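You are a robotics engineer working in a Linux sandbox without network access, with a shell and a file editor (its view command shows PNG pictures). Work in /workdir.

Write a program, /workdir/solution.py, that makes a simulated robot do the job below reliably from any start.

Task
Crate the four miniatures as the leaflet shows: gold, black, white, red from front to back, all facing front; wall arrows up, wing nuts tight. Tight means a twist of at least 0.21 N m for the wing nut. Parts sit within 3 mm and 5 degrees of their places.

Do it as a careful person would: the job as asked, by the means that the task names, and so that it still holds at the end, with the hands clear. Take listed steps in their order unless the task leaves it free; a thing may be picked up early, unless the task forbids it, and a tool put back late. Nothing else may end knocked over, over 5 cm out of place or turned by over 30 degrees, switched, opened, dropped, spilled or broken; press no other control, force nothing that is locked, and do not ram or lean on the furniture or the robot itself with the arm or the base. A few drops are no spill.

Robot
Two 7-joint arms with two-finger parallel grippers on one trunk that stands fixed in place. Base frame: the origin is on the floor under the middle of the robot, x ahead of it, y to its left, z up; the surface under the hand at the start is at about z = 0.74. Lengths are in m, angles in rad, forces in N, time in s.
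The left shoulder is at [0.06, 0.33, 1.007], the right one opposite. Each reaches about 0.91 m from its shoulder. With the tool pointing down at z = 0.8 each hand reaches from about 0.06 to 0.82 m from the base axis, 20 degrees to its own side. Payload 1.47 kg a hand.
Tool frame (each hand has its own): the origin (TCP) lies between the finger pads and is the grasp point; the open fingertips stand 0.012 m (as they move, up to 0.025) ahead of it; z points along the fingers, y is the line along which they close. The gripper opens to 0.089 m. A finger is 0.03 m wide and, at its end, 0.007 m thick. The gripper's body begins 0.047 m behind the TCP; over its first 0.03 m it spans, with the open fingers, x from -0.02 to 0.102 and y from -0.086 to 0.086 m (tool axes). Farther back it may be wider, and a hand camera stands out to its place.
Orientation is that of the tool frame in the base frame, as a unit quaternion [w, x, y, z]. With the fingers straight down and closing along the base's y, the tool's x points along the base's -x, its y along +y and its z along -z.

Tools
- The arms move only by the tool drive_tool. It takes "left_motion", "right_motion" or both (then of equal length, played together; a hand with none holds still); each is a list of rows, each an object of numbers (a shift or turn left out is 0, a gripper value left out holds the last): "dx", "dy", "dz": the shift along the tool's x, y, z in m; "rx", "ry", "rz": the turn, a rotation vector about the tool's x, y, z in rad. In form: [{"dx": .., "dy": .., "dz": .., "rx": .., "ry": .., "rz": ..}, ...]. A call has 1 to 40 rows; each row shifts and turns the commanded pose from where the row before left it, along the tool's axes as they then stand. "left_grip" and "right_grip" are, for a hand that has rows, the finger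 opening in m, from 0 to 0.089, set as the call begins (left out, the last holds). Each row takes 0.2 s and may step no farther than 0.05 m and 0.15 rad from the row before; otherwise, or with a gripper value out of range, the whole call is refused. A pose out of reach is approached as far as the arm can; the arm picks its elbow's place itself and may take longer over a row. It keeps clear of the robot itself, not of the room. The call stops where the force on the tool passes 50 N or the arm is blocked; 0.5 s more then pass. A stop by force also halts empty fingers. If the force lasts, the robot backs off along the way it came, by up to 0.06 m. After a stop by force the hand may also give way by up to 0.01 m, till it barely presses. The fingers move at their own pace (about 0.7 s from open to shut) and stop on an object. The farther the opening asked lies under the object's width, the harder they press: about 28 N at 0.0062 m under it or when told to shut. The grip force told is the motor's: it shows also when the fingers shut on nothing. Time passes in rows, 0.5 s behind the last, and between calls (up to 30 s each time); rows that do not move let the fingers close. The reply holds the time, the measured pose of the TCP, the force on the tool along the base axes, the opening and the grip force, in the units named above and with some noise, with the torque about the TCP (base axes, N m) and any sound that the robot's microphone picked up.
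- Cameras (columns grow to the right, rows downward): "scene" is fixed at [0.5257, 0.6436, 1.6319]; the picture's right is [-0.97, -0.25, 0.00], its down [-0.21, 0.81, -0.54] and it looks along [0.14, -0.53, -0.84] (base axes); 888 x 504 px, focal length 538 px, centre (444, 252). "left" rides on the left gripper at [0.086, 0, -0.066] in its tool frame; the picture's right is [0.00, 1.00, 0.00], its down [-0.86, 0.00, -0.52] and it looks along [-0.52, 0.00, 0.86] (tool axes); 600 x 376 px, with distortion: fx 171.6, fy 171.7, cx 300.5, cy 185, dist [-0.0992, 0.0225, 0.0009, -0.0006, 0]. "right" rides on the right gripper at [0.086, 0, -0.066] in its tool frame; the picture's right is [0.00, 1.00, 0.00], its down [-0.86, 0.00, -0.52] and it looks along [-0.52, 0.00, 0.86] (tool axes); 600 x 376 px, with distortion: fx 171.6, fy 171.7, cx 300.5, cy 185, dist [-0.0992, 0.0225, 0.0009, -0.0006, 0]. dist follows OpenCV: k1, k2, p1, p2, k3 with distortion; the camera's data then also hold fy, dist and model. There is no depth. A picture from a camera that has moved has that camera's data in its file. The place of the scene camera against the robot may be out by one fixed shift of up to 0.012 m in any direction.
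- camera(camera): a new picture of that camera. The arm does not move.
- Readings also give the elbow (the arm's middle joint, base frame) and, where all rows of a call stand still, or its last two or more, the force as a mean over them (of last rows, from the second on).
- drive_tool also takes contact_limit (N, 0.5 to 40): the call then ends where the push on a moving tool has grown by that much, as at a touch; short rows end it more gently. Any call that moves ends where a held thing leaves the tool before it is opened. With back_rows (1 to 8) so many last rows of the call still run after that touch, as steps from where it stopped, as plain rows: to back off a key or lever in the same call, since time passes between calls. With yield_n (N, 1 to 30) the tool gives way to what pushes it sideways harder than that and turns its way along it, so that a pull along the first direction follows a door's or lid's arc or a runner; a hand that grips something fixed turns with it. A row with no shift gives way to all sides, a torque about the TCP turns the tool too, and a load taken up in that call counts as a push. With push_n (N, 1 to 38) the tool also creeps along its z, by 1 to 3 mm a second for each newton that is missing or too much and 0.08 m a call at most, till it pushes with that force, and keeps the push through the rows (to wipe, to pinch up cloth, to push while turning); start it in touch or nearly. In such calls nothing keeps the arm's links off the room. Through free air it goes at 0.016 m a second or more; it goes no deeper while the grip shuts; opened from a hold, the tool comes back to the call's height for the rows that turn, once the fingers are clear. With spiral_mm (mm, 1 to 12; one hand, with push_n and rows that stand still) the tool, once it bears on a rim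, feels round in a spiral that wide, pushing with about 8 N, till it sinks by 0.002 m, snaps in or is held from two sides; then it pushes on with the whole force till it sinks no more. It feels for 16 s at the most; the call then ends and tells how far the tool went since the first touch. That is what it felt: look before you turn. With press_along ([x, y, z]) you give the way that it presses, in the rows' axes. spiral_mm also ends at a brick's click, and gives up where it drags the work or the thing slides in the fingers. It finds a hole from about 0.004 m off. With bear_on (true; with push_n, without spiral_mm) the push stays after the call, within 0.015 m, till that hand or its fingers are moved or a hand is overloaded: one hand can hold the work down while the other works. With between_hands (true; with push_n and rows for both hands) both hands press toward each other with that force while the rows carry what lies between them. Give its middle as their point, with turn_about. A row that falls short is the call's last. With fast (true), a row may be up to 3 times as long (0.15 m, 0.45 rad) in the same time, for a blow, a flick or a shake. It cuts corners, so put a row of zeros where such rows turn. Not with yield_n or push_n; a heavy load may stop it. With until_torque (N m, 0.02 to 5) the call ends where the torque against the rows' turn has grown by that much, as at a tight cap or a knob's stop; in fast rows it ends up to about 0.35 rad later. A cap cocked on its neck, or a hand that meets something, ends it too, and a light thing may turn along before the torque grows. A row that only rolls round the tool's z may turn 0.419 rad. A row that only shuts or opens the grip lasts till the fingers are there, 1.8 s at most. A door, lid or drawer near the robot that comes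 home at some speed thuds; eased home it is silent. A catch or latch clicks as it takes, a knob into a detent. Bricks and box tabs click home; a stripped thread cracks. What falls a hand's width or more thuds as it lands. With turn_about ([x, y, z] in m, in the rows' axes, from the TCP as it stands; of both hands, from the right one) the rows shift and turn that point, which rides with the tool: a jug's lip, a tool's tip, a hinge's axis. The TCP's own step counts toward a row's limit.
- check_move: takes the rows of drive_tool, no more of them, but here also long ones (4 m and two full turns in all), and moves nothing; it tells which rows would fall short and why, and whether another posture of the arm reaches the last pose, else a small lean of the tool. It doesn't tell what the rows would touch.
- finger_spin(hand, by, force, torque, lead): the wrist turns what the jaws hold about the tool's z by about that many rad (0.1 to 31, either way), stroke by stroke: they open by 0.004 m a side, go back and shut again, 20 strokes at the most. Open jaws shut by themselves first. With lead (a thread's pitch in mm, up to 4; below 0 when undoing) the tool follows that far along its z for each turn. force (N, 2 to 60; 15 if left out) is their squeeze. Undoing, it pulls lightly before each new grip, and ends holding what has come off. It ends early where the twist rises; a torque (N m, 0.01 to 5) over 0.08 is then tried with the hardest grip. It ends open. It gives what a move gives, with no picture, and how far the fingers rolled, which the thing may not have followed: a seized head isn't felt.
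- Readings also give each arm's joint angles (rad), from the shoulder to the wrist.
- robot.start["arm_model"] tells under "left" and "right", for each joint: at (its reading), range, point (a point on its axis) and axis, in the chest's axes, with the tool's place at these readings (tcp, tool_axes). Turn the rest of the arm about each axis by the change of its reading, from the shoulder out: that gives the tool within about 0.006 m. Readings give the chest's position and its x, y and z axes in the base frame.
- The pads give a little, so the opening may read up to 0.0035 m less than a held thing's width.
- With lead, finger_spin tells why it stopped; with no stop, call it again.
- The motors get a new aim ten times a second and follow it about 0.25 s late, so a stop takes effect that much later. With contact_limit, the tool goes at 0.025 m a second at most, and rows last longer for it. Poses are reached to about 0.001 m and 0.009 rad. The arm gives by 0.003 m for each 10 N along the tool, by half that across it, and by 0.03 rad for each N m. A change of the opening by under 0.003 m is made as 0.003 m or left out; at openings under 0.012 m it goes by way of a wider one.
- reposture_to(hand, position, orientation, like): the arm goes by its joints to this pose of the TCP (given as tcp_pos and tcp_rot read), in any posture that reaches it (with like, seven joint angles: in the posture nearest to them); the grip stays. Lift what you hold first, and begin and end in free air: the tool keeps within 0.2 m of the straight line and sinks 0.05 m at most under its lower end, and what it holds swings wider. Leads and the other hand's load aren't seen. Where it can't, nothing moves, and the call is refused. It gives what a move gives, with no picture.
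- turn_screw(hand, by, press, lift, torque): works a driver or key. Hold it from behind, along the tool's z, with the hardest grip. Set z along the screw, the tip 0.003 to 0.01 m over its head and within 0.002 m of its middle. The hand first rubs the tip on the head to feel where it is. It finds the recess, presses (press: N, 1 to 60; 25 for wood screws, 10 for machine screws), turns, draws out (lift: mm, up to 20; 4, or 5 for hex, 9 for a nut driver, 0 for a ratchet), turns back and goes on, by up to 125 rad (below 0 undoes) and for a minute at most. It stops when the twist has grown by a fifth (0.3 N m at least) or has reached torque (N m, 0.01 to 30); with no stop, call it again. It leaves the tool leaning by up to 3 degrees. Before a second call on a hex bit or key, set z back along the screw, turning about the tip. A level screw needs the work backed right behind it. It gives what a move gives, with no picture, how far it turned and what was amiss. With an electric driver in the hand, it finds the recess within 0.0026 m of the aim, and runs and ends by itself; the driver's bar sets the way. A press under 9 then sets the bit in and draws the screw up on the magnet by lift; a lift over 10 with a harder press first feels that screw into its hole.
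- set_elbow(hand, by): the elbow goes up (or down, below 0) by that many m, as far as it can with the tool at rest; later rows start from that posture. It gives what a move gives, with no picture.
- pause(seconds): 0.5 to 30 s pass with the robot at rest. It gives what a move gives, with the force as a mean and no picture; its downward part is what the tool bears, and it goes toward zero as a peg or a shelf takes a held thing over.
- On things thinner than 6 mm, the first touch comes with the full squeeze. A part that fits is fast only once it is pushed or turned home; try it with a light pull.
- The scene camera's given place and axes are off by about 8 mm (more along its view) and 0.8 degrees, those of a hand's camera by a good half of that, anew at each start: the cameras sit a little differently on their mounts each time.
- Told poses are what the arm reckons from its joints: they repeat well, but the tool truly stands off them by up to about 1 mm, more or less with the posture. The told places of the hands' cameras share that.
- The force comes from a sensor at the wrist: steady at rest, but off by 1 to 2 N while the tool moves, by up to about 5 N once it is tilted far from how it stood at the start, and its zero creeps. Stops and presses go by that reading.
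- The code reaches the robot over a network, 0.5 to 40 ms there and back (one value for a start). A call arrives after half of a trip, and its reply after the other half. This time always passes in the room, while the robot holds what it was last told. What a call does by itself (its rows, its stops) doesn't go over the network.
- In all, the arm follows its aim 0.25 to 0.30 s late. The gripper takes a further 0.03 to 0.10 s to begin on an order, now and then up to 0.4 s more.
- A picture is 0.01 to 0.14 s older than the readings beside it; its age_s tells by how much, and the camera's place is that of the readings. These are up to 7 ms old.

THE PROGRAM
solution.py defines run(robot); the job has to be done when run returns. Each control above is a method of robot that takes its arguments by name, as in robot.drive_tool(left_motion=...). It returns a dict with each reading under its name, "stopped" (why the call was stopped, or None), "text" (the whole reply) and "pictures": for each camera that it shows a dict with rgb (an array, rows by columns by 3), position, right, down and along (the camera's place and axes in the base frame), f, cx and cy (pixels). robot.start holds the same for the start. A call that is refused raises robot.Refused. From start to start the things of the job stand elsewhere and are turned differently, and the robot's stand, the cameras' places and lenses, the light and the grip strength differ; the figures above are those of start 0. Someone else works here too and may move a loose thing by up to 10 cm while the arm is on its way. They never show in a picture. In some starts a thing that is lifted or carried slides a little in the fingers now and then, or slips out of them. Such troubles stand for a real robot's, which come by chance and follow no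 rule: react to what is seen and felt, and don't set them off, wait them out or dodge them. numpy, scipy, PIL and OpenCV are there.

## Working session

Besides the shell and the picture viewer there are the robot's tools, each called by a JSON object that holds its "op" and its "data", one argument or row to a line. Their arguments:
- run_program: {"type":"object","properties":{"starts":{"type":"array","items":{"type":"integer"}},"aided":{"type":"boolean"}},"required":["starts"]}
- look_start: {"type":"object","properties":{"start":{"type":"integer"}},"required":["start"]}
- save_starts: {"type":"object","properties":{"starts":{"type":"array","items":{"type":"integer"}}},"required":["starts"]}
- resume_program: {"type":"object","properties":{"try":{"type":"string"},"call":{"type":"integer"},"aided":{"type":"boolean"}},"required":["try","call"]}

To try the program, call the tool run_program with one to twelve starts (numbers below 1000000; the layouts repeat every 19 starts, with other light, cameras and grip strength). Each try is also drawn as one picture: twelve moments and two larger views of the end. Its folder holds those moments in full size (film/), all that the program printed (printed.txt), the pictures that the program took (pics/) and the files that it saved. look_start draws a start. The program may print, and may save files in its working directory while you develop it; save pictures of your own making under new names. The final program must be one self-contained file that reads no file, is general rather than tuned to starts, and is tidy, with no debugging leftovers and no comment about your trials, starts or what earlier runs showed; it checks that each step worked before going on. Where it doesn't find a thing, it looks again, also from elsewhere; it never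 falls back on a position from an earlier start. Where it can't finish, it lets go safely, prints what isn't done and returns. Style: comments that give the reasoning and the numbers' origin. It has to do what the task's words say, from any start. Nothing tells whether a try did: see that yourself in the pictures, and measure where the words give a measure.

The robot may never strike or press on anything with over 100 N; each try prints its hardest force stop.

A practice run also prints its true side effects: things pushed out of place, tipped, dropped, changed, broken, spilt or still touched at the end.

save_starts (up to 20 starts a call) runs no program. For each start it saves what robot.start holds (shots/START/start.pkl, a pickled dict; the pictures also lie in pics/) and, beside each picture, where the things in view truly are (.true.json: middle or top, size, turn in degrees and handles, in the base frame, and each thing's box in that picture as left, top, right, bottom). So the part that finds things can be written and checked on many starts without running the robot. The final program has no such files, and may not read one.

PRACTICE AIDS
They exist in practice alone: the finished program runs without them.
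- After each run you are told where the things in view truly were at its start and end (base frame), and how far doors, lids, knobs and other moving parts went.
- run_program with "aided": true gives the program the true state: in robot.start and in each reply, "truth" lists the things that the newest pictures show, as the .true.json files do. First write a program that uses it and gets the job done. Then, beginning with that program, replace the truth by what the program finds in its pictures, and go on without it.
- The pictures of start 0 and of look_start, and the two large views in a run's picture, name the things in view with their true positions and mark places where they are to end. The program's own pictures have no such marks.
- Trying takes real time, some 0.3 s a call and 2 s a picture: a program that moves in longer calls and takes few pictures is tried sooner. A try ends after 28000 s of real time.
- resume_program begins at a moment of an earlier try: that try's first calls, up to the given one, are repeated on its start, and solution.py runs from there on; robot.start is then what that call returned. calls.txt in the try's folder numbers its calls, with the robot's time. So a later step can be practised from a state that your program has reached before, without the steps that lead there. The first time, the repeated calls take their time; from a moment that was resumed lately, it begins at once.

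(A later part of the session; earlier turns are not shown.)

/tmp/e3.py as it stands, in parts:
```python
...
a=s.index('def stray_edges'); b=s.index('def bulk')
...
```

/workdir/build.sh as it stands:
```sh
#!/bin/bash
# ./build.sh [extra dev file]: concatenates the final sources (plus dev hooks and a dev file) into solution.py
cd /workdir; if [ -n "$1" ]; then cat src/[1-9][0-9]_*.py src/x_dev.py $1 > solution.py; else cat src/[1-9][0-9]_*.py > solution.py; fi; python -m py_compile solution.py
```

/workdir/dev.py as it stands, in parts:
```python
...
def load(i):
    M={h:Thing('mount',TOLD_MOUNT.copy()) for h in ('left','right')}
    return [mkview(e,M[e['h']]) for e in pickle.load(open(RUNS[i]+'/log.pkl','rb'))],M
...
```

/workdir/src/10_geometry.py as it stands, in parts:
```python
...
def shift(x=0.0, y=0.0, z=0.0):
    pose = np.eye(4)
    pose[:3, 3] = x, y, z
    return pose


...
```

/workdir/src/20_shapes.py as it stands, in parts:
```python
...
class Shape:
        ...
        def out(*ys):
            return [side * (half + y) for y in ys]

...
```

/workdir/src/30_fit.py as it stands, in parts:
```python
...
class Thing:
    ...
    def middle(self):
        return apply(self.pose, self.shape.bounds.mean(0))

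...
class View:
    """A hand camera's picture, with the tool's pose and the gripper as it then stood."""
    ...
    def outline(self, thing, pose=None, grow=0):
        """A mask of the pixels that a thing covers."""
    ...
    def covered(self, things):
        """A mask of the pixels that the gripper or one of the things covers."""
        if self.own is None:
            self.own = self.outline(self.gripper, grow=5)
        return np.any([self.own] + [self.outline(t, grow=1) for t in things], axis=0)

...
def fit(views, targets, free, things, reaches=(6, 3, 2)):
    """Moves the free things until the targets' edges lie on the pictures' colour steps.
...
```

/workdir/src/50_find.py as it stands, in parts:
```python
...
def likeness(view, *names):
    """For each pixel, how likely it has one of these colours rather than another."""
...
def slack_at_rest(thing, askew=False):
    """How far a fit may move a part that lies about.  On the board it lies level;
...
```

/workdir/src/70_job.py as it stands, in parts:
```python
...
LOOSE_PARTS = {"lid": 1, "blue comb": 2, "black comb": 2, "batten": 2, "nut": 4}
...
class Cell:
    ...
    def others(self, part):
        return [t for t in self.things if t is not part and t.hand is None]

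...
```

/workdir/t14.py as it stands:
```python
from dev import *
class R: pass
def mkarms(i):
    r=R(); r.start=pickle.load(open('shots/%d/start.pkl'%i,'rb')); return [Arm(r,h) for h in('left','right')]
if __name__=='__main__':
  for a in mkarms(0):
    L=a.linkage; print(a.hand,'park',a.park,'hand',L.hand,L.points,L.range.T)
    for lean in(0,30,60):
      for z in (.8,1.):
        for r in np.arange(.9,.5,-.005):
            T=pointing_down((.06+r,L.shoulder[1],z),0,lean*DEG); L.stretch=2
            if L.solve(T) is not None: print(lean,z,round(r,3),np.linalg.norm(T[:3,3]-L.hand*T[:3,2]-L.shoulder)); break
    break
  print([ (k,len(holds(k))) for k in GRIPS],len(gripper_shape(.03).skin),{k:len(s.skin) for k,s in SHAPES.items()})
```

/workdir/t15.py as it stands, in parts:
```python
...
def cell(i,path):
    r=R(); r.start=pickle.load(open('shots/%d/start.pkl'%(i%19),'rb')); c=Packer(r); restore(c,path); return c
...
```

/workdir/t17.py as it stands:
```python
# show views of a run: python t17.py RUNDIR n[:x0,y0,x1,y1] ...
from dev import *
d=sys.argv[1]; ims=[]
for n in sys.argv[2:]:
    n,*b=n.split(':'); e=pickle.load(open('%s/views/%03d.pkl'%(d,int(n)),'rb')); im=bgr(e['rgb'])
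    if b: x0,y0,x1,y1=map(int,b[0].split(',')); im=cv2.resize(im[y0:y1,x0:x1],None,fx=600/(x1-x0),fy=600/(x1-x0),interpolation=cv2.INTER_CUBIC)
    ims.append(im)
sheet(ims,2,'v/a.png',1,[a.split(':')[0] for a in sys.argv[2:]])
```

```bash
cd /workdir && grep -vE "crate 0|   down|   shut|   open|lowered|lifted|   stop|confirm" runs/043_start132/log.txt | awk '$1>140 && $1<900' | cut -c1-170 | head -70; echo; awk '$1>930 && $1<1110' runs/043_start131/log.txt | cut -c1-170 | grep -v "crate 0"
```

```text
 143.4 cpu 47.9 TROUBLE the black comb is not where it should be None [0.04, 0.0]
 157.8 cpu 54.2      try 1.42 0.52 [512.43 -72.03 761.4 ] [ 0.   -0.04 -1.  ]
 157.8 cpu 54.3      try 1.23 0.60 [ 491.56 -108.05  761.85] [0.   0.01 1.  ]
 157.8 cpu 54.4      try 1.04 0.38 [512.46 -76.98 764.89] [ 0.08 -0.94 -0.34]
 157.8 cpu 54.5      try 1.03 0.30 [398.28 -52.9  760.84] [-0.   -0.06 -1.  ]
 157.8 cpu 54.6      try 1.02 0.47 [ 491.11 -107.98  761.77] [ 0.03 -1.    0.01]
 157.8 cpu 54.7      try 1.01 0.15 [428.85 -57.16 755.81] [-0.04  0.92  0.4 ]
 157.8 cpu 54.8      try 1.00 0.23 [395.76  -9.37 756.43] [-0.03 -0.35 -0.94]
 157.8 cpu 55.0      try 1.00 0.37 [ 490.8  -104.32  775.55] [-0.    0.47  0.88]
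 157.8 cpu 55.1      try 0.99 0.14 [396.11 -38.67 755.57] [-0.    0.93  0.38]
 157.8 cpu 55.2      try 0.97 0.21 [402.92 -47.9  769.35] [-0.15  0.99  0.05]
 157.8 cpu 55.3      try 0.96 0.38 [542.16 -73.16 761.25] [-0.03 -1.   -0.01]
 157.8 cpu 55.4      try 0.94 0.23 [ 398.81 -274.33  752.32] [-0.11  0.1  -0.99]
 157.8 cpu 57.1    located 0.63 (array([512.41, -72.3 , 761.46]), array([-0.  , -0.02,  1.  ]))
 157.8 cpu 57.1 SOUGHT black comb [ 491.5  -107.93  761.96] (array([512.45, -72.08, 748.47]), array([-0.  , -0.02,  1.  ])) [19, 20, 21, 22, 23]
 157.8 cpu 57.1    stray False
 157.8 cpu 68.9 NO ASIDE black comb [array([512.41, -72.3 , 761.9 ]), array([491.44, -50.23, 761.9 ])]
 157.8 cpu 80.4 NO ASIDE black comb [array([512.41, -72.3 , 761.9 ]), array([491.44, -50.23, 761.9 ])]
 157.8 cpu 88.3 NO SLIDE black comb
 157.8 cpu 91.4 NO SLIDE black comb
 157.8 cpu 94.0 NO ASIDE black comb [array([491.44, -50.23, 761.9 ])]
 157.8 cpu 96.0 ASIDE blue comb True 0 right cost 0.0 from [656.36 -49.93 760.9 ] to [ 536.42 -254.89  748.9 ]
 229.3 cpu107.0 NO ASIDE black comb [array([512.41, -72.3 , 761.9 ]), array([491.44, -50.23, 761.9 ])]
 229.3 cpu118.5 NO ASIDE black comb [array([512.41, -72.3 , 761.9 ]), array([491.44, -50.23, 761.9 ])]
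 229.3 cpu127.2 NO SLIDE black comb
 229.3 cpu130.8 NO SLIDE black comb
 229.3 cpu131.4 NO ASIDE lid [array([ 710.63, -307.63,  762.57])]
 229.3 cpu133.3 NO ASIDE blue comb [array([ 691.34, -117.77,  760.88])]
 229.3 cpu134.2 NO ASIDE batten [array([498.25,  85.13, 754.9 ])]
 229.3 cpu135.0 NO ASIDE batten [array([402.36, 164.68, 751.94])]
 229.3 cpu136.0 ASIDE nut False 90 right cost 21.8 from [ 522.45 -183.57  755.55] to [ 436.43 -295.91  755.7 ]
 274.4 cpu136.1    ground [-0.23 -0.1  -3.71] [0.1 0.5 0.7]
 295.3 cpu149.2 NO ASIDE black comb [array([512.41, -72.3 , 761.9 ]), array([491.44, -50.23, 761.9 ])]
 295.3 cpu162.4 NO ASIDE black comb [array([512.41, -72.3 , 761.9 ]), array([491.44, -50.23, 761.9 ])]
 295.3 cpu174.2 NO SLIDE black comb
 295.3 cpu177.7 NO SLIDE black comb
 295.3 cpu178.3 NO ASIDE nut [array([ 484.75, -385.13,  747.43])]
 295.3 cpu178.8 NO ASIDE nut [array([ 476.78, -202.41,  755.55])]
 295.3 cpu179.7 ASIDE nut False 90 right cost 21.8 from [ 506.46 -331.67  755.72] to [ 516.43 -305.89  755.7 ]
 338.7 cpu179.8    ground [-0.12  0.06 -2.75] [-1.1 -0.3  2.8]
 360.8 cpu190.1 NO ASIDE black comb [array([512.41, -72.3 , 761.9 ]), array([491.44, -50.23, 761.9 ])]
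 360.8 cpu201.8 NO ASIDE black comb [array([512.41, -72.3 , 761.9 ]), array([491.44, -50.23, 761.9 ])]
 360.8 cpu213.7 NO SLIDE black comb
 360.8 cpu217.3 NO SLIDE black comb
 360.8 cpu219.3 NO ASIDE black comb [array([512.41, -72.3 , 761.9 ])]
 360.8 cpu220.2 NO ASIDE batten [array([498.25,  85.13, 754.9 ])]
 360.8 cpu220.9 NO ASIDE lid [array([ 710.63, -307.63,  762.57])]
 360.8 cpu222.9 NO ASIDE blue comb [array([ 691.34, -117.77,  760.88])]
 360.8 cpu224.8 ASIDE blue comb True 0 right cost 0.0 from [ 536.42 -254.9   761.18] to [ 536.42 -254.89  748.9 ]
 419.3 cpu238.8 NO ASIDE black comb [array([512.41, -72.3 , 761.9 ]), array([491.44, -50.23, 761.9 ])]
 419.3 cpu252.9 NO ASIDE black comb [array([512.41, -72.3 , 761.9 ]), array([491.44, -50.23, 761.9 ])]
 419.3 cpu265.8 NO SLIDE black comb
 419.3 cpu269.3 NO SLIDE black comb
 419.3 cpu270.1 NO ASIDE batten [array([402.36, 164.68, 751.94])]
 419.3 cpu271.6 ASIDE nut False 90 right cost 20.0 from [ 436.04 -304.92  755.06] to [ 556.41 -185.89  755.7 ]
 463.3 cpu271.7    ground [-0.77 -0.08 -3.8 ] [-0.1 -0.4 -0.1]
 484.6 cpu282.4 NO ASIDE black comb [array([512.41, -72.3 , 761.9 ]), array([491.44, -50.23, 761.9 ])]
 484.6 cpu294.7 NO ASIDE black comb [array([512.41, -72.3 , 761.9 ]), array([491.44, -50.23, 761.9 ])]
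 484.6 cpu308.2 NO SLIDE black comb
 484.6 cpu312.5 NO SLIDE black comb
 484.6 cpu313.6 ASIDE nut False 90 right cost 20.0 from [ 484.75 -385.13  747.43] to [ 436.43 -305.91  755.7 ]
 531.9 cpu313.7    ground [-1.05  0.01 -3.58] [-0.2 -0.2  0.6]
 554.3 cpu324.8 NO ASIDE black comb [array([512.41, -72.3 , 761.9 ]), array([491.44, -50.23, 761.9 ])]
 554.3 cpu337.1 NO ASIDE black comb [array([512.41, -72.3 , 761.9 ]), array([491.44, -50.23, 761.9 ])]
 554.3 cpu351.4 NO SLIDE black comb
 554.3 cpu355.5 NO SLIDE black comb
 554.3 cpu357.6 ASIDE nut False 90 right cost 22.5 from [ 476.78 -202.41  755.55] to [ 428.61 -190.41  755.7 ]
 598.4 cpu357.7    ground [-0.11  0.09 -3.05] [-0.4 -0.5 -0.2]
 619.0 cpu369.6 NO ASIDE black comb [array([512.41, -72.3 , 761.9 ]), array([491.44, -50.23, 761.9 ])]
 619.0 cpu382.2 NO ASIDE black comb [array([512.41, -72.3 , 761.9 ]), array([491.44, -50.23, 761.9 ])]

 930.8 cpu 88.9     lid 0.60 879 [ -0.19  -0.49 134.49   3.41   3.93  -2.26]
 930.8 cpu 88.9    PLACED lid off 0.7 mm 0.3 deg [584.1   34.6  897.45]
 930.8 cpu 88.9 SAVE step12
 930.8 cpu 89.1 MOVE batten None left cost 0.0 lean 0 open 0.032 0.032 11 5 from [397.46  34.64 754.97]
 947.3 cpu 89.2    confirm 0.81 158 [ 0.6  -0.8  -0.69  0.06 -0.07  0.4 ] views 116
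 950.6 cpu 89.2    down [ -0.43  -0.98 -11.14   0.06  -2.76  -2.46] [-0.5  0.8  2.1] stopped in row 14 (left hand): the force on the tool changed by as much as was asked;
 952.9 cpu 89.2 TROUBLE the batten is not where it should be None [0.032, 0.0346]
 969.8 cpu 94.6      try 2.70 0.78 [420.54 -56.23 755.07] [0.   0.01 1.  ]
 969.8 cpu 94.7      try 2.70 0.72 [420.43 -68.38 755.14] [ 0.   -0.01 -1.  ]
 969.8 cpu 94.8      try 2.49 0.74 [420.82 -56.14 755.28] [-0.    0.07 -1.  ]
 969.8 cpu 94.9      try 2.20 0.77 [420.6  -56.17 755.06] [-0.   -0.02  1.  ]
 969.8 cpu 95.1      try 2.14 0.70 [420.46 -62.77 755.17] [0.   0.01 1.  ]
 969.8 cpu 95.2      try 2.04 0.64 [420.34 -85.62 755.23] [ 0.01 -0.02 -1.  ]
 969.8 cpu 95.3      try 1.98 0.49 [421.44 -48.07 766.02] [-0.01  0.85 -0.53]
 969.8 cpu 95.4      try 1.93 0.67 [420.65 -38.38 755.04] [-0. -0. -1.]
 969.8 cpu 95.6      try 1.92 0.71 [420.47 -68.41 755.19] [ 0.   -0.02 -1.  ]
 969.8 cpu 95.7      try 1.88 0.55 [420.16 -98.79 755.36] [0.01 0.01 1.  ]
 969.8 cpu 95.8      try 1.82 0.48 [421.35 -61.38 765.29] [ 0.   -0.15  0.99]
 969.8 cpu 95.9      try 1.74 0.60 [421.29 -23.61 755.26] [-0.01  0.11 -0.99]
 969.8 cpu 97.6    located 0.77 (array([420.56, -56.16, 755.03]), array([-0.  , -0.01,  1.  ]))
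 969.8 cpu 97.6 SOUGHT batten [398.26  35.24 754.98] (array([420.63, -56.18, 749.03]), array([-0.  , -0.01,  1.  ])) [117, 118, 119, 120, 121]
 969.8 cpu 97.6    stray False
 969.8 cpu 98.3 MOVE batten None left cost 0.0 lean 0 open 0.023 0.032 11 5 from [420.56 -56.16 754.97]
 991.5 cpu 98.4    confirm 0.87 158 [ 1.   -1.22 -0.41  0.03 -0.17  0.35] views 122
 996.9 cpu 98.4    down [-0.08 -0.12 -4.11 -2.79  0.18 -0.78] [0.2 0.3 0.9] stopped in row 7 (left hand): the force on the tool changed by as much as was asked; the comma
 999.2 cpu 98.4 TROUBLE the batten is not where it should be None [0.0227, 0.0346]
1016.0 cpu103.8      try 2.70 0.76 [420.48 -56.18 755.12] [ 0.   -0.03  1.  ]
1016.0 cpu104.0      try 2.65 0.70 [420.76 -43.64 755.08] [-0.01  0.01 -1.  ]
1016.0 cpu104.1      try 2.59 0.69 [420.4  -68.57 755.26] [ 0.01  0.03 -1.  ]
1016.0 cpu104.2      try 2.55 0.69 [420.58 -43.66 755.11] [-0.01 -0.03 -1.  ]
1016.0 cpu104.3      try 2.53 0.71 [420.46 -68.65 755.21] [ 0.01  0.01 -1.  ]
1016.0 cpu104.4      try 2.31 0.77 [420.53 -56.15 755.09] [-0.01  0.01  1.  ]
1016.0 cpu104.5      try 2.21 0.65 [420.72 -43.9  754.97] [-0.01 -0.    1.  ]
1016.0 cpu104.6      try 2.20 0.70 [420.5  -49.06 755.2 ] [-0.   -0.04 -1.  ]
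1016.0 cpu104.8      try 1.88 0.58 [420.86 -20.83 754.93] [-0.  0.  1.]
1016.0 cpu104.9      try 1.83 0.59 [420.17 -98.93 755.38] [ 0.01  0.01 -1.  ]
1016.0 cpu105.0      try 1.80 0.47 [420.1  -57.17 755.37] [-0.03 -0.75 -0.66]
1016.0 cpu105.1      try 1.79 0.65 [420.55 -35.04 755.18] [-0.   -0.05 -1.  ]
1016.0 cpu106.7    located 0.77 (array([420.52, -56.15, 755.09]), array([ 0.01, -0.02,  1.  ]))
1016.0 cpu106.7 SOUGHT batten [421.79 -55.17 754.99] (array([420.42, -56.18, 749.09]), array([ 0.01, -0.02,  1.  ])) [123, 124, 125, 126, 127]
1016.0 cpu106.7    stray False
1016.0 cpu107.4 MOVE batten None left cost 0.0 lean 0 open 0.023 0.032 11 5 from [420.52 -56.15 754.97]
1038.9 cpu107.5    confirm 0.85 158 [ 0.6   1.08  0.11  0.04 -0.55  0.39] views 128
1043.9 cpu107.5    down [ 0.33  0.15 -3.41  1.45 -0.87  3.89] [0.1 0.1 1.1] stopped in row 6 (left hand): the force on the tool changed by as much as was asked; the comma
1046.1 cpu107.6 TROUBLE the batten is not where it should be None [0.0227, 0.0346]
1064.0 cpu112.5      try 2.70 0.77 [420.74 -56.27 755.3 ] [-0.01 -0.01  1.  ]
1064.0 cpu112.7      try 2.65 0.66 [420.57 -68.53 755.51] [ 0.01 -0.01  1.  ]
1064.0 cpu112.8      try 2.21 0.77 [420.76 -56.28 755.33] [-0.01 -0.01  1.  ]
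1064.0 cpu112.9      try 2.21 0.73 [420.81 -48.83 755.29] [-0.01  0.02 -1.  ]
1064.0 cpu113.0      try 2.06 0.76 [420.7  -56.45 755.34] [-0.01 -0.   -1.  ]
1064.0 cpu113.1      try 1.93 0.63 [420.5  -84.94 755.57] [ 0.01 -0.01 -1.  ]
1064.0 cpu113.2      try 1.89 0.70 [420.81 -43.54 755.27] [-0.01 -0.   -1.  ]
1064.0 cpu113.3      try 1.88 0.63 [420.49 -86.03 755.71] [ 0.01 -0.01 -1.  ]
1064.0 cpu113.4      try 1.88 0.60 [420.91 -25.36 755.13] [-0.01  0.    1.  ]
1064.0 cpu113.5      try 1.87 0.66 [420.66 -68.33 755.52] [0.01 0.01 1.  ]
1064.0 cpu113.7      try 1.60 0.59 [421.27 -13.44 755.01] [-0.01  0.05 -1.  ]
1064.0 cpu113.8      try 1.56 0.57 [420.26 -82.3  755.61] [ 0.01 -0.05  1.  ]
1064.0 cpu115.5    located 0.77 (array([420.72, -56.27, 755.3 ]), array([0.01, 0.  , 1.  ]))
1064.0 cpu115.5 SOUGHT batten [421.6  -56.76 755.02] (array([420.74, -56.31, 749.3 ]), array([0.01, 0.  , 1.  ])) [129, 130, 131, 132, 133]
1064.0 cpu115.5    stray False
1064.0 cpu116.6 MOVE batten None left cost 0.9 lean 19 open 0.023 0.032 11 5 from [420.72 -56.27 754.97]
1085.5 cpu116.7    confirm 0.85 158 [-0.74  0.95 -0.44 -0.13 -0.06  1.81] views 134
1091.0 cpu116.7    down [-0.71 -0.05 -0.08  5.22 -0.95  1.82] [-0.1 -0.1  1. ] stopped in row 8 (left hand): the force on the tool changed by as much as was asked; the co
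1092.0 cpu116.7    shut 18.0 [0.4 0.1 2.5] 27.9
1093.9 cpu116.7    lifted [ 0.  -0.3  0.1] 0.018
1104.7 cpu116.8    watch True [-0.12 -0.11  0.03]
1104.7 cpu117.5     batten 0.87 304 [ 0.85  0.21  0.61  1.76  0.14 -0.57]
1108.3 cpu118.1     batten 0.86 306 [ 0.85  0.27  0.95  1.4  -1.46 -1.85]
```

```bash
cd /workdir && grep -vE "crate 0|   down|   shut|   open|lowered|lifted|   stop|confirm|NO ASIDE|NO SLIDE|  try" runs/043_start132/log.txt | awk '$1>619 && $1<1300' | cut -c1-170 | head -24; python t17.py runs/043_start132 19 22; cp v/a.png v/b.png; python t17.py runs/043_start131 116 117 122 121
```

```text
 662.3 cpu397.1    ground [-0.17  0.49 -2.79] [-1.3 -0.1  2.7]
 682.8 cpu436.2 TROUBLE no black comb can be brought to its place None [0.04, 0.0464]
 721.1 cpu449.1    located 0.63 (array([512.49, -72.38, 761.08]), array([ 0.  , -0.02,  1.  ]))
 721.1 cpu449.1 SOUGHT black comb [512.41 -72.3  761.9 ] (array([512.47, -72.13, 748.08]), array([ 0.  , -0.02,  1.  ])) [32, 33, 34, 35, 36]
 721.1 cpu449.1    stray False
 743.8 cpu460.9    located 0.61 (array([ 491.42, -108.22,  762.14]), array([-0.,  0.,  1.]))
 743.8 cpu460.9 SOUGHT black comb [491.44 -50.23 761.9 ] (array([ 491.42, -108.27,  749.14]), array([-0.,  0.,  1.])) [37, 38, 39, 40, 41]
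 743.8 cpu460.9    stray False
 743.8 cpu469.6 ASIDE black comb True 0 right cost 5.8 from [ 491.42 -108.22  761.9 ] to [ 496.4 -124.9  748.9]
 810.1 cpu470.2 MOVE black comb None left cost 0.0 lean 0 open 0.040 0.040 11 10 from [512.49 -72.38 761.9 ]
 845.6 cpu470.5    watch True [-0.17 -0.11  0.05]
 845.6 cpu471.2     black comb 0.78 178 [-0.73 -0.05  0.12 -0.17 -8.13 -1.6 ]
 855.6 cpu471.8     black comb 0.75 319 [-0.42 -0.16 -0.32 -1.15 -1.96 -2.55]
 860.1 cpu471.8    feel (0, 0)
 867.1 cpu472.5     black comb 0.75 549 [   0.75   39.77   21.8    -7.65   13.49 3140.11]
 867.1 cpu472.5    PLACED black comb off 0.7 mm 0.6 deg [635.13 125.33 783.72]
 867.1 cpu472.5 SAVE step0
 867.1 cpu473.1 MOVE black comb None left cost 0.0 lean 0 open 0.040 0.040 11 10 from [ 496.53 -124.95  761.16]
 901.6 cpu473.3    watch True [-0.09 -0.18  0.05]
 901.6 cpu474.0     black comb 0.77 178 [-0.1  -0.05 -1.13 -0.33 -6.06 -1.55]
 912.2 cpu474.6     black comb 0.73 453 [ 0.27 -0.16 -1.58 -0.21  2.8  -2.3 ]
 917.1 cpu474.6    feel (0, 0)
 924.0 cpu475.4     black comb 0.74 737 [   0.59  -39.68   21.38   -6.22   -1.37 3136.52]
 924.0 cpu475.4    PLACED black comb off 0.9 mm 0.4 deg [635.08  45.73 783.14]
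```

View /workdir/v/b.png

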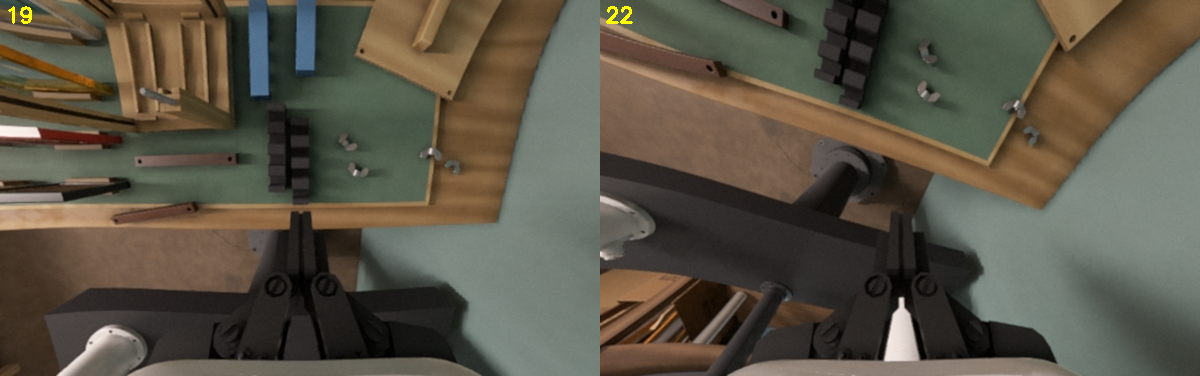

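View /workdir/v/a.png

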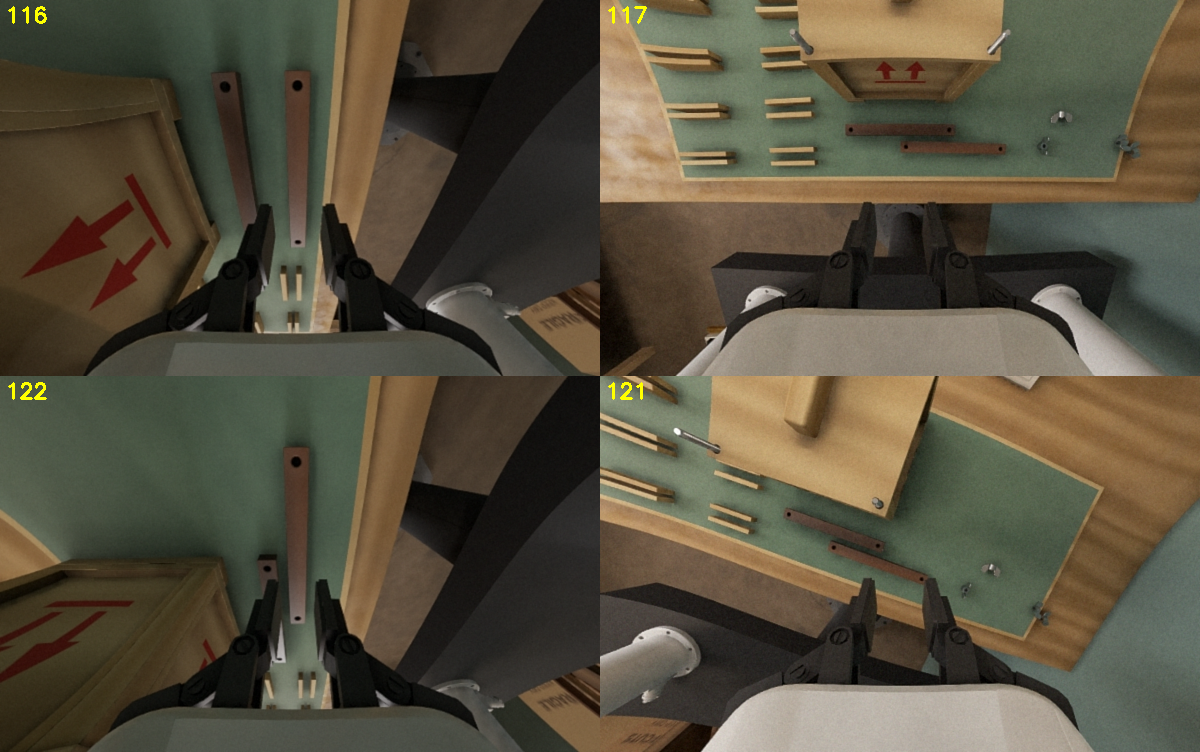

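```bash
cd /workdir && cat src/55_locate.py; sed -n 110,233p src/30_fit.py
```

```text
# ------------------------------------------------------------------ finding a part that has fallen

class Sketch:
    """The straight edges in a picture that no known thing accounts for."""

    def __init__(self, view, things):
        self.view, self.eye = view, view.camera[:3, 3]
        red, green, blue = np.log(cv2.resize(view.rgb, None, fx=2, fy=2) + 20).transpose(2, 0, 1)
        layers = (100 * (green - 3), 128 + 200 * (red - green), 128 + 200 * (blue - green))
        found = [cv2.createLineSegmentDetector(scale=0.5).detect(np.uint8(a.clip(0, 255)))[0] for a in layers]
        ends = np.vstack([f.reshape(-1, 2, 2) for f in found if f is not None] + [np.zeros((0, 2, 2))]) / 2 - 0.25
        known = self.drawing([view.project(apply(view.to_camera(t), t.shape.points[k, None] + [[-2 * MM], [2 * MM]] * t.shape.along[k, None]))
                              for t in things for k in [view.edge_points(t, things)]], 1)
        known[view.covered([])] = -1
        ends = ends[np.linalg.norm(ends[:, 1] - ends[:, 0], axis=1) > 7]
        samples = np.linspace(ends[:, 0], ends[:, 1], 8, axis=1)
        ends = ends[self.shows(known, samples, (ends[:, 1] - ends[:, 0])[:, None]).mean(1) < 0.6]
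        self.marks = self.drawing([ends], 3)
        ends = ends[np.argsort(-np.linalg.norm(ends[:, 1] - ends[:, 0], axis=1))[:400]]
        flat_ends = cv2.undistortPoints(((ends - view.centre) / view.focal).reshape(-1, 1, 2), np.eye(3), view.lens)
        self.rays = np.c_[flat_ends[:, 0], np.ones(2 * len(ends))].reshape(-1, 2, 3) @ view.camera[:3, :3].T

    @staticmethod
    def sector(directions):
        return np.int32(np.arctan2(directions[..., 1], directions[..., 0]) % np.pi * 16 / np.pi) % 16

    def drawing(self, groups, width):
        """A picture of lines in which each bit of a pixel stands for one of 16 directions."""
        ends, marks = np.vstack(groups), np.zeros(self.view.rgb.shape[:2], np.int32)
        sectors = self.sector(ends[:, 1] - ends[:, 0])
        for sector in range(16):
            layer = np.zeros(marks.shape, np.uint8)
            cv2.polylines(layer, np.int32(ends[(sectors - sector + 1) % 16 < 3] * 16), False, 1, width + 1, shift=4)
            marks |= np.int32(layer) << sector
        return marks

    def shows(self, marks, pixels, directions):
        columns, rows = np.moveaxis(np.int32(pixels + 0.5).clip(0, np.array(marks.shape[::-1]) - 1), -1, 0)
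        return (marks[rows, columns] >> self.sector(directions) & 1) * self.view.inside(pixels, 0)

    def supports(self, starts, ends):
        """For edges in the base frame, the share of their length that lies on a line of the sketch."""
        pixels = self.view.pixels(np.linspace(starts, ends, 7, axis=-2))
        return self.shows(self.marks, (pixels[..., 1:, :] + pixels[..., :-1, :]) / 2, np.diff(pixels, axis=-2)).mean(-1)


def stray_edges(sketches, low, high, count=150):
    """Edges in space, within a box, that several sketches show.  Each line of one picture is cut with the planes
    that the lines of another span with its eye; of these cuts, the one that all pictures agree on best is kept."""
    edges, scores = [], []
    for sketch in sketches:
        planes = [(unit(np.cross(s.rays[:, 0], s.rays[:, 1])), s.eye) for s in sketches if s is not sketch]
        normals, away = np.vstack([n for n, _ in planes]), np.concatenate([n @ (eye - sketch.eye) for n, eye in planes])
        for rays in sketch.rays:
            cuts = sketch.eye + (away[:, None] / (normals @ rays.T + 1e-12))[..., None] * rays
            lengths = np.linalg.norm(cuts[:, 1] - cuts[:, 0], axis=1)
            # Planes that meet at under 9 degrees leave the depth open.
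            good = (((cuts > low) & (cuts < high)).all((1, 2)) & (lengths > 0.02) & (lengths < 0.19)
                    & (np.abs(normals @ unit(np.cross(*rays))) < np.cos(9 * DEG)))
            if good.any():
                support = sum(s.supports(cuts[good, 0], cuts[good, 1]) for s in sketches)
                edges.append(cuts[good][support.argmax()])
                scores.append((support.max() - 1.8) * lengths[good][support.argmax()] ** 0.5)
    found = []
    for k in np.argsort(scores)[::-1]:
        if scores[k] > 0 and all(min(np.abs(edges[k] - e).max(), np.abs(edges[k] - e[::-1]).max()) > 4 * MM for e in found):
            found.append(edges[k])
    return found[:count]


def bulk(kind):
    """The middle and size of the block that makes up most of a part."""
    low, high = (SHAPES[kind].low[0], SHAPES[kind].high[0]) if kind == "lid" else SHAPES[kind].bounds
    return (low + high) / 2, high - low


def blocks_along(edge, size):
    """Poses of a block's middle such that one of its long edges starts at an end of this edge."""
    poses, rolls = [], np.arange(0, 360, 5)[:, None] * DEG
    for (start, end), axis, side in itertools.product((edge, edge[::-1]), range(3), SIDES):
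        if size[axis] > max(0.08, np.linalg.norm(end - start) - 0.01):
            along = unit(end - start)
            level = unit(np.cross(along, (0.01, 0.01, 1)))
            across = np.cos(rolls) * level + np.sin(rolls) * np.cross(along, level)
            axes = np.roll(np.stack([along + 0 * across, across, np.cross(along, across)], -1), axis, -1)
            pose = np.tile(np.eye(4), (len(rolls), 1, 1))
            pose[:, :3, :3], pose[:, :3, 3] = axes, start + axes @ (size / 2 * np.roll((1, 1, side), axis))
            poses.append(pose)
    return poses


def block_scores(poses, size, sketches):
    """The length of each block's visible edges that the sketches show."""
    scores = np.zeros(len(poses))
    for sketch in sketches:
        eye = np.einsum("nk,nkj->nj", sketch.eye - poses[:, :3, 3], poses[:, :3, :3])
        for axis, signs in itertools.product(range(3), CORNERS):
            if size[axis] > 0.02:
                middle = np.roll((0, *signs), axis) * size / 2
                shown = (eye * np.sign(middle) > size / 2).any(1)
                ends = [poses[shown, :3, :3] @ (middle + side * size * np.eye(3)[axis] / 2) + poses[shown, :3, 3] for side in SIDES]
                scores[shown] += size[axis] * sketch.supports(*ends) ** 2
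    return scores


def likenesses(kind, pose):
    """The poses in which a part fills nearly the same block as it does in this one."""
    middle, size = bulk(kind)
    turns = [t for t in Rotation.create_group("O") if np.abs(np.abs(t.apply(size)) - size).max() < 7 * MM]
    return [pose @ shift(*middle) @ turn(*t.as_rotvec()) @ shift(*-middle) for t in turns]


def orient(plate, views, things):
    """Gives a miniature or a wall that one of its likenesses which the pictures bear out best.
    Returns how well they do; in doubt it stays as it was, but right way up."""
    before, scores = plate.pose, []
    poses = likenesses(plate.kind, before)
    for plate.pose in poses:
        evidence = (frame_evidence if plate.kind == "miniature" else wall_evidence)(plate, views, things)
        scores.append(evidence + 0.02 * plate.pose[2, 2] - 0.002 * gap(before, plate.pose)[1])
    plate.pose = poses[np.argmax(scores)]
    note('   orient', plate.kind, plate.colour, np.round(scores, 2), 'turned' * int(gap(before, plate.pose)[1] > 1))
    return max(scores)


TUMBLED = (0.005, 0.005, 0.005, 0.06, 0.06, 0.06)


def locate(kind, views, things, near, guesses=()):
    """The pose of a part that lies in any way within 0.25 m of a point, or None.  Each stray edge is taken for
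    one of its own, the part is turned about that edge, and the best matches are fitted along with the guesses."""
    sketches, (middle, size) = [Sketch(view, things) for view in views], bulk(kind)
    ground = min(t.extent[0][2] for t in things) - 4 * MM
    edges = stray_edges(sketches, np.r_[near[:2] - 0.25, ground], np.r_[near[:2] + 0.25, ground + 0.33])
    poses = np.vstack([p for edge in edges for p in blocks_along(edge, size)] + [np.zeros((0, 4, 4))])
    poses = poses[poses[:, 2, 3] - np.abs(poses[:, 2, :3]) @ size / 2 > ground]
    scores, bare = block_scores(poses, size, sketches), [~view.covered([t for t in things if t.kind != "board"]) for view in views]

    def judge(pose, reaches):
        part = Thing(kind, pose)
        (support, count), = fit(views, [part], {part: TUMBLED}, things, reaches)
        skin = apply(part.pose, part.shape.skin)
        sunk = max(0, ground - skin[:, 2].min(), -min(t.distance(skin) for t in things) - 3 * MM)
        # Gaps between other things can have the right outline, but show the mat; a painted hill covers under 0.4.
        shown = np.concatenate([likeness(view, "mat")[view.outline(part) & free] for view, free in zip(views, bare)])
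        return support * count / (count + 100) - 20 * sunk - max(shown.sum() / (len(shown) + 50) - 0.4, 0), part

    tries = [judge(pose, (8, 5, 3, 2)) for pose in guesses]
    for _ in range(min(len(poses), 12)):
        best = poses[scores.argmax()]
        tries.append(judge(best @ shift(*-middle), (6, 3, 2)))
        note('     try %.2f %.2f' % (scores.max(), tries[-1][0]), tries[-1][1].middle * 1000, tries[-1][1].pose[2, :3])
        alike = np.abs(np.abs(best[:3, :3].T @ poses[:, :3, :3]) @ size - size).max(1) < 0.02
        scores[alike & (np.linalg.norm(poses[:, :3, 3] - best[:3, 3], axis=1) < 0.012)] = 0
    tries = [judge(pose, (4, 3, 2)) for _, part in sorted(tries, key=lambda t: -t[0])[:2] for pose in likenesses(kind, part.pose)]
    score, part = max(tries, key=lambda t: t[0], default=(0, None))
    note('   located %.2f' % score, part and (part.middle * 1000, part.pose[2, :3]))
    return part.pose if score > 0.45 else None
        """A mask of the pixels that a thing covers."""
        mask, seen = np.zeros(self.rgb.shape[:2], np.uint8), self.to_camera(thing, pose)
        for solid in thing.shape.solids:
            points = apply(seen, solid.skin)
            points = points[np.hypot(points[:, 0], points[:, 1]) < 3 * points[:, 2]]
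            if len(points) > 2:
                hull = cv2.convexHull(np.int32(self.project(points) * 16))
                cv2.fillConvexPoly(mask, hull, 1, shift=4)
        return cv2.dilate(mask, np.ones((2 * grow + 1,) * 2, np.uint8)) > 0

    def covered(self, things):
        """A mask of the pixels that the gripper or one of the things covers."""
        if self.own is None:
            self.own = self.outline(self.gripper, grow=5)
        return np.any([self.own] + [self.outline(t, grow=1) for t in things], axis=0)

    def edge_points(self, thing, things):
        """The numbers of the thing's edge points that this picture shows."""
        shape, seen = thing.shape, self.to_camera(thing)
        sight = unit(inverse(seen)[:3, 3] - shape.points)
        f1, f2 = (sight * shape.n1).sum(1), (sight * shape.n2).sum(1)
        points = apply(seen, shape.points)
        shown = np.where(shape.outline_only, f1 * f2 < 0, np.maximum(f1, f2) > 0.05)
        shown &= self.inside(self.project(points)) & (np.abs((sight * shape.along).sum(1)) < 0.995)
        chosen = np.nonzero(shown)[0]
        others = [t for t in things if t is not thing] + [thing] * (thing is not self.gripper)
        # A mark may lie a little sunk in its face, so it is tested 10 mm nearer to the eye.
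        points -= 0.01 * unit(points) * (shape.n1 == shape.n2).all(1, keepdims=True)
        return chosen[~self.hidden(points[chosen], others, but=thing)]


class Edges:
    """One thing's edge points in one picture, each with the colour steps found across it."""

    STEP = 0.5      # px between the samples of a profile
    CHOICES = 4     # steps kept for each point

    def __init__(self, view, thing, things, reach):
        self.view, self.thing = view, thing
        shape, seen = thing.shape, view.to_camera(thing)
        chosen = view.edge_points(thing, things)
        here = view.project(apply(seen, shape.points[chosen]))
        ahead = view.project(apply(seen, shape.points[chosen] + 0.1 * MM * shape.along[chosen]))
        self.chosen, self.points, self.start = chosen, shape.points[chosen], here
        tangent = unit(ahead - here)
        self.normal = tangent[:, ::-1] * (1, -1)
        self.offsets = self.strength = np.zeros((0, self.CHOICES))
        if len(chosen):
            self.search(tangent, reach)

    def search(self, tangent, reach):
        across = np.arange(-reach - 1.5, reach + 1.6, self.STEP)
        grid = (self.start[:, None, None] + across[None, :, None, None] * self.normal[:, None, None]
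                + np.array([-1.2, 0, 1.2])[None, None, :, None] * tangent[:, None, None])
        profile = self.view.colours(grid).mean(2)
        # The step over 2 px, as a share of the brightness there: shade then counts like light.
        rise = np.linalg.norm(profile[:, 4:] - profile[:, :-4], axis=2)
        rise += np.linalg.norm(profile[:, 3:-1] - profile[:, 1:-3], axis=2)
        left, mid, right = rise[:, :-2], rise[:, 1:-1], rise[:, 2:]
        share = np.where((mid > left) & (mid >= right), mid, 0) / (profile[:, 3:-3].sum(2) + 90)
        best = np.argsort(-share, axis=1)[:, :self.CHOICES]
        left, mid, right, share = (np.take_along_axis(a, best, 1) for a in (left, mid, right, share))
        peak = 0.5 * (left - right) / np.minimum(left - 2 * mid + right, -1e-6)
        self.offsets = across[3:-3][best] + self.STEP * peak.clip(-0.5, 0.5)
        # Grain and wood figure give shares of about 0.02, true edges 0.05 to 0.5.
        self.strength = share ** 2 / (share ** 2 + 0.05 ** 2)

    def misfit(self, width):
        """Each point's distance (px) from its likeliest step, that step's weight, and
        how the distance changes as the point moves in the camera's frame."""
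        points = apply(self.view.to_camera(self.thing), self.points)
        moved = self.view.project(points[:, None] + np.r_[np.zeros((1, 3)), 1e-5 * np.eye(3)])
        across = ((moved - self.start[:, None]) * self.normal[:, None]).sum(2)
        errors = across[:, :1] - self.offsets
        weights = self.strength / (1 + (errors / width) ** 2) ** 2
        best = weights.argmax(1)[:, None]
        return (np.take_along_axis(errors, best, 1)[:, 0], np.take_along_axis(weights, best, 1)[:, 0],
                (across[:, 1:] - across[:, :1]) / 1e-5, points)


def fit(views, targets, free, things, reaches=(6, 3, 2)):
    """Moves the free things until the targets' edges lie on the pictures' colour steps.

    free maps each thing that may move to how far it is expected to (three shifts and three
    turns in its own frame; 0 holds one still).  A packed target that isn't free rides on the
    crate.  things may hide edges.  reaches are the search widths (px) of the rounds.  Returns
    for each target the share of its shown edge points that found a step, and their number."""
    riders = [t for t in targets if t.seat is not None and t not in free]
    order = list(free)
    slack = np.concatenate([np.array(free[t], float) for t in order]) if order else np.zeros(0)
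    loose = slack > 0
    first = [t.pose for t in order]
    for reach in reaches:
        groups = [Edges(view, target, things, reach) for view in views for target in targets
                  if target.kind != "gripper" or target is view.gripper]
        groups = [g for g in groups if len(g.points)]
        for width in np.geomspace(reach, max(reach / 3, 0.8), 5 if order else 0):
            normal = np.diag(1 / slack[loose] ** 2)
            drift = np.concatenate([as_six(inverse(a) @ t.pose) for a, t in zip(first, order)])
            pull = drift[loose] / slack[loose] ** 2
            for group in groups:
                errors, weights, slope, points = group.misfit(width)
                rates = np.zeros((len(errors), len(slack)))
                for k, thing in enumerate(order):
                    if thing is group.thing or thing.kind == "crate" and group.thing in riders:
                        seen = group.view.to_camera(thing)
                        own = slope @ seen[:3, :3]
                        rates[:, 6 * k:6 * k + 6] = np.c_[own, np.cross(apply(inverse(seen), points), own)]
                    elif thing is group.view.mount:
                        rates[:, 6 * k:6 * k + 6] = -np.c_[slope, np.cross(points, slope)]
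                rates = rates[:, loose]
                normal += rates.T @ (rates * weights[:, None]) / width ** 2
                pull += rates.T @ (errors * weights) / width ** 2
            step = np.zeros(len(slack))
            step[loose] = -np.linalg.solve(normal, pull)
            for k, thing in enumerate(order):
                thing.pose = thing.pose @ nudge(step[6 * k:6 * k + 6])
                for rider in riders if thing.kind == "crate" else ():
                    rider.pose = thing.pose @ rider.seat
    support = []
    for target in targets:
        weights = np.concatenate([g.misfit(1.5)[1] for g in groups if g.thing is target] + [[]])
        support.append((weights.sum() / max(len(weights), 1), len(weights)))
    return support
```

```bash
cd /workdir && cat t15.py | head -40; cat t17.py | head -12; grep -n "def likeness" -A22 src/50_find.py; grep -n "def slack_at_rest" -A12 src/50_find.py
```

```text
# offline planning test: t15.py RUNDIR... (uses survey.pkl)
from t14 import *
exec(open('src/x_dev.py').read().replace("with open('log.txt','a') as f: print(","print(").replace(",file=f)",")").replace("Arm.view=_v",""))
import dev; dev.note=lambda *a: print(*a) if a[0][0]!=' ' and a[0] not in('SAVE','HOME','PULL') and (V or a[0]!='MOVE') and not (a[0]=='ASIDE' and a[1]=='nut' and a[2] and not V) else None
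V=os.environ.get('V')
def cell(i,path):
    r=R(); r.start=pickle.load(open('shots/%d/start.pkl'%(i%19),'rb')); c=Packer(r); restore(c,path); return c
class Dry(Packer):
    def pick(s,p,m): s.p=p; p.move=m; p.stray=False; p.seat=None
    def set_down(s,arm,goal,way):
        p=s.p; p.pose=goal
        if p.kind in TIPPED and abs(goal[2,:3]).max()<.99:
            r=90*round(np.arctan2(*p.pose[2,1:3])/(np.pi/2)-.01*np.sign(p.pose[2,1])); p.pose=flat(*p.middle[:2],s.board.pose[2,3],yaw_of(p.pose))@resting(p.kind,r)[0]
        p.stray=p.kind in RACK_DEPTH and goal[2,2]<.9
    def look_closer(s,p): p.vague=False; bed(p,s.board)
    def stand_up(s,p):
        s.look_closer(p); w=nut_roll(p.pose) and s.room.sweep(p,p.pose)
        if w: p.pose=p.pose@w.upright
        elif nut_roll(p.pose): print('NOTIP',np.round(p.middle[:2]*1000))
        return bool(w)
    def leave(s,p,m): p.seat=inverse(s.crate.pose)@shift(z=-LET_GO[p.kind]*MM)@m.goal; s.arrange(); return True
    def look_at(s,*a): return []
    def follow_crate(s,*a): pass
    def start_thread(s,a,p,seat): p.seat=seat; s.arrange()
    def screw_down(s,p): p.tight=True
    def persist(s,f,*a): return f(*a)
    def insert(s,a,way,place,entry,enough):
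        p=s.p; m=p.move; a.held=p; p.hand=a.hand; p.pose=inverse(m.hold.pose)
        low=a.linkage.solve(way.poses[0],way.angles); th=np.vstack([a.hull(way.angles),a.hull(low)]); pt=place()[:3,3]+(0,0,entry)
        for q in itertools.islice(s.room.watch_postures(a.other,pt,th),4):
            r=s.room.route(a.other,a.other.park,q,[(gripper_shape(.04),np.eye(4))],a.hull(way.angles))
            if r: break
        else: print('   NO WATCH',p.kind)
        a.held=p.hand=None; return True
    def drag(s,p,g):
        m=s.room.best_move(p,p.pose,[g@p.seat]); m or print('   NO DRAG'); s.arrange([s.crate],[g])
if __name__=='__main__':
  for d in sys.argv[1:]:
    n=int(d.split('start')[1]); c=cell(n,d+'/survey.pkl'); c.__class__=Dry; print('layout',n%19,d); t0=time.time()
    for t,k in zip(c.parts('miniature'),('black','red','gold','white')): t.colour=k
# show views of a run: python t17.py RUNDIR n[:x0,y0,x1,y1] ...
from dev import *
d=sys.argv[1]; ims=[]
for n in sys.argv[2:]:
    n,*b=n.split(':'); e=pickle.load(open('%s/views/%03d.pkl'%(d,int(n)),'rb')); im=bgr(e['rgb'])
    if b: x0,y0,x1,y1=map(int,b[0].split(',')); im=cv2.resize(im[y0:y1,x0:x1],None,fx=600/(x1-x0),fy=600/(x1-x0),interpolation=cv2.INTER_CUBIC)
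    ims.append(im)
sheet(ims,2,'v/a.png',1,[a.split(':')[0] for a in sys.argv[2:]])
25:def likeness(view, *names):
26-    """For each pixel, how likely it has one of these colours rather than another."""
27-    if view.likely is None:
28-        seen = features(view).transpose(1, 2, 0)
29-        scores = {name: np.exp(-0.5 * (((seen - np.float32(middle)) / np.float32(spread)) ** 2).sum(-1))
30-                  for name, (middle, spread) in COLOURS.items()}
31-        total = sum(scores.values()) + 0.003        # the rest is "none of them"
32-        view.likely = {name: score / total for name, score in scores.items()}
33-    return sum(view.likely[name] for name in names)
34-
35-
36-class Chart:
37-    """A level grid, in which several pictures are laid over each other.
38-    What the known things or the fingers cover is left out."""
39-
40-    def __init__(self, frame, xs, ys, cell, views, known=()):
41-        self.frame, self.cell, self.views = frame, cell, views
42-        self.xs, self.ys = np.arange(*xs, cell), np.arange(*ys, cell)
43-        self.grid = np.stack(np.meshgrid(self.xs, self.ys, [0.0], indexing="ij"), -1)[:, :, 0]
44-        self.bare = [np.float32(~view.covered(known)) for view in views]
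45-
46-    def draw(self, layers, height):
47-        """The mean of each view's layers at that height, near views counting most, and where any shows it."""
175:def slack_at_rest(thing, askew=False):
176-    """How far a fit may move a part that lies about.  On the board it lies level;
177-    over the board's edge it may be askew: rolled, or lying lower."""
178-    if thing.kind not in RESTS:     # in a rack it is held across, leans a little, and can slide along
179-        return np.array((0.01, 0.001, 0.0007, 0.01, 0.003, 0.005))
180-    sunk, rolled = (0.004, 0.1) if askew else (0.0007, 0.005)
181-    upright = np.abs(thing.pose[2, :3]) > 0.7
182-    return np.r_[np.where(upright, sunk, 0.004), np.where(upright, 0.05, [rolled, rolled / 3, rolled / 3])]
183-
184-
185-def bed(thing, board):
186-    """A fit leaves a part up to 1 mm in or over the board; this lays it level on it.
187-    A nut's body lies on the board or on the bench; if it has rocked onto a wing, level jaws still take it."""
```

```bash
cd /workdir && ./build.sh && grep -n "def mkview\|def load\|def view" dev.py t14.py t2*.py t3*.py t4*.py | head; cat > t46.py <<'E'
# neighbours still there? t46.py RUNDIR PKL views...
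from t15 import *
def getview(c,d,n):
    e=pickle.load(open('%s/views/%03d.pkl'%(d,n),'rb')); a=[a for a in c.arms if a.hand==e['h']][0]
    v=View(dict(rgb=e['rgb'],f=e['focal'][0],fy=e['focal'][1],cx=e['centre'][0]+.5,cy=e['centre'][1]+.5,dist=e['lens']),e['h'],a.mount,e['tool'],e['opening']); v.n=n; return v
if __name__=='__main__':
  d=sys.argv[1]; c=cell(int(d.split('start')[1]),d+'/'+sys.argv[2]+'.pkl'); views=[getview(c,d,int(n)) for n in sys.argv[3:]]
  for p in c.things:
    if p.kind in LOOSE_PARTS and p.seat is None:
        b=p.pose; out=[]
        for off in ((0,0),(0,.012),(0,.025),(.04,0),(0.03,-0.05)):
            p.pose=b@shift(*off)
            oth=[t for t in c.others(p) if t.kind!='board']
            sh=np.concatenate([likeness(v,'mat')[v.outline(p)&~v.covered(oth)] for v in views])
            (s,n),=fit(views,[p],{p:slack_at_rest(p)/3},c.things,(3,2))
            out.append('%.2f/%d mat %.2f'%(s,n,sh.sum()/(len(sh)+50)))
        p.pose=b; print('%-10s'%p.kind,np.round(p.middle[:2]*1000),' | '.join(out))
E
python t46.py runs/043_start132 survey 19 20 21 22 23; python t46.py runs/043_start131 step12 117 118 119 120 121; grep SOUGHT runs/043_start129/log.txt | cut -c1-200
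```

```text
dev.py:37:def mkview(e,mount):
dev.py:39:def load(i):
t23.py:2:def loadrun(d,name='survey',upto=None):
t23.py:8:    def view(n):
t28.py:2:def loaddrop(p):
t40b.py:10:        def view(n):
t48.py:4:def view(n):
t49.py:3:def view(n):
lid        [ 711. -308.] 0.71/1273 mat 0.01 | 0.37/1301 mat 0.00 | 0.35/1334 mat 0.00 | 0.36/1362 mat 0.23 | 0.09/1143 mat 0.32
blue comb  [ 691. -118.] 0.76/584 mat 0.00 | 0.21/557 mat 0.20 | 0.30/582 mat 0.49 | 0.44/515 mat 0.00 | 0.13/532 mat 0.60
blue comb  [656. -50.] 0.71/725 mat 0.00 | 0.23/730 mat 0.20 | 0.34/707 mat 0.40 | 0.43/623 mat 0.01 | 0.13/472 mat 0.69
black comb [ 491. -108.] 0.65/2036 mat 0.04 | 0.43/2027 mat 0.07 | 0.32/1977 mat 0.11 | 0.32/1851 mat 0.24 | 0.15/1937 mat 0.99
black comb [491. -50.] 0.18/1977 mat 0.71 | 0.14/1982 mat 0.93 | 0.12/1938 mat 0.96 | 0.21/1839 mat 0.69 | 0.36/1576 mat 0.43
batten     [498.  85.] 0.76/898 mat 0.07 | 0.25/909 mat 0.58 | 0.20/949 mat 0.98 | 0.50/855 mat 0.25 | 0.39/402 mat 0.88
batten     [402. 165.] 0.77/797 mat 0.02 | 0.32/876 mat 0.00 | 0.31/891 mat 0.00 | 0.56/709 mat 0.00 | 0.22/633 mat 0.92
nut        [ 522. -184.] 0.61/839 mat 0.44 | 0.37/837 mat 0.56 | 0.22/835 mat 0.75 | 0.10/487 mat 0.95 | 0.00/0 mat 0.86
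nut        [ 485. -385.] 0.63/824 mat 0.22 | 0.34/803 mat 0.07 | 0.26/712 mat 0.03 | 0.20/814 mat 0.00 | 0.30/727 mat 0.03
nut        [ 477. -202.] 0.65/796 mat 0.18 | 0.39/786 mat 0.34 | 0.37/794 mat 0.59 | 0.17/226 mat 0.94 | 0.00/0 mat 0.84
nut        [ 506. -332.] 0.60/782 mat 0.19 | 0.37/739 mat 0.10 | 0.32/657 mat 0.09 | 0.16/632 mat 0.00 | 0.32/380 mat 0.20
batten     [397.  35.] 0.20/1034 mat 0.99 | 0.21/1046 mat 0.97 | 0.32/806 mat 0.50 | 0.19/1063 mat 0.99 | 0.60/1019 mat 0.94
batten     [449.  35.] 0.81/1075 mat 0.08 | 0.42/1098 mat 0.41 | 0.46/1067 mat 0.56 | 0.58/1036 mat 0.23 | 0.28/500 mat 0.92
nut        [ 423. -416.] 0.67/462 mat 0.29 | 0.34/506 mat 0.09 | 0.19/508 mat 0.00 | 0.32/378 mat 0.04 | 0.00/0 mat 0.92
nut        [ 479. -252.] 0.57/654 mat 0.27 | 0.35/608 mat 0.68 | 0.22/604 mat 0.83 | 0.14/606 mat 0.94 | 0.00/0 mat 0.67
nut        [ 428. -220.] 0.65/800 mat 0.84 | 0.35/837 mat 0.94 | 0.19/862 mat 0.94 | 0.16/727 mat 0.93 | 0.17/703 mat 0.93
nut        [ 434. -381.] 0.54/506 mat 0.53 | 0.40/507 mat 0.16 | 0.32/507 mat 0.00 | 0.23/494 mat 0.74 | 0.00/0 mat 0.92
 234.2 cpu 63.3 SOUGHT black comb [447.13 -73.93 766.79] (array([446.65, -84.5 , 748.19]), array([ 0., -0.,  1.])) [25, 26, 27, 28, 29]
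```

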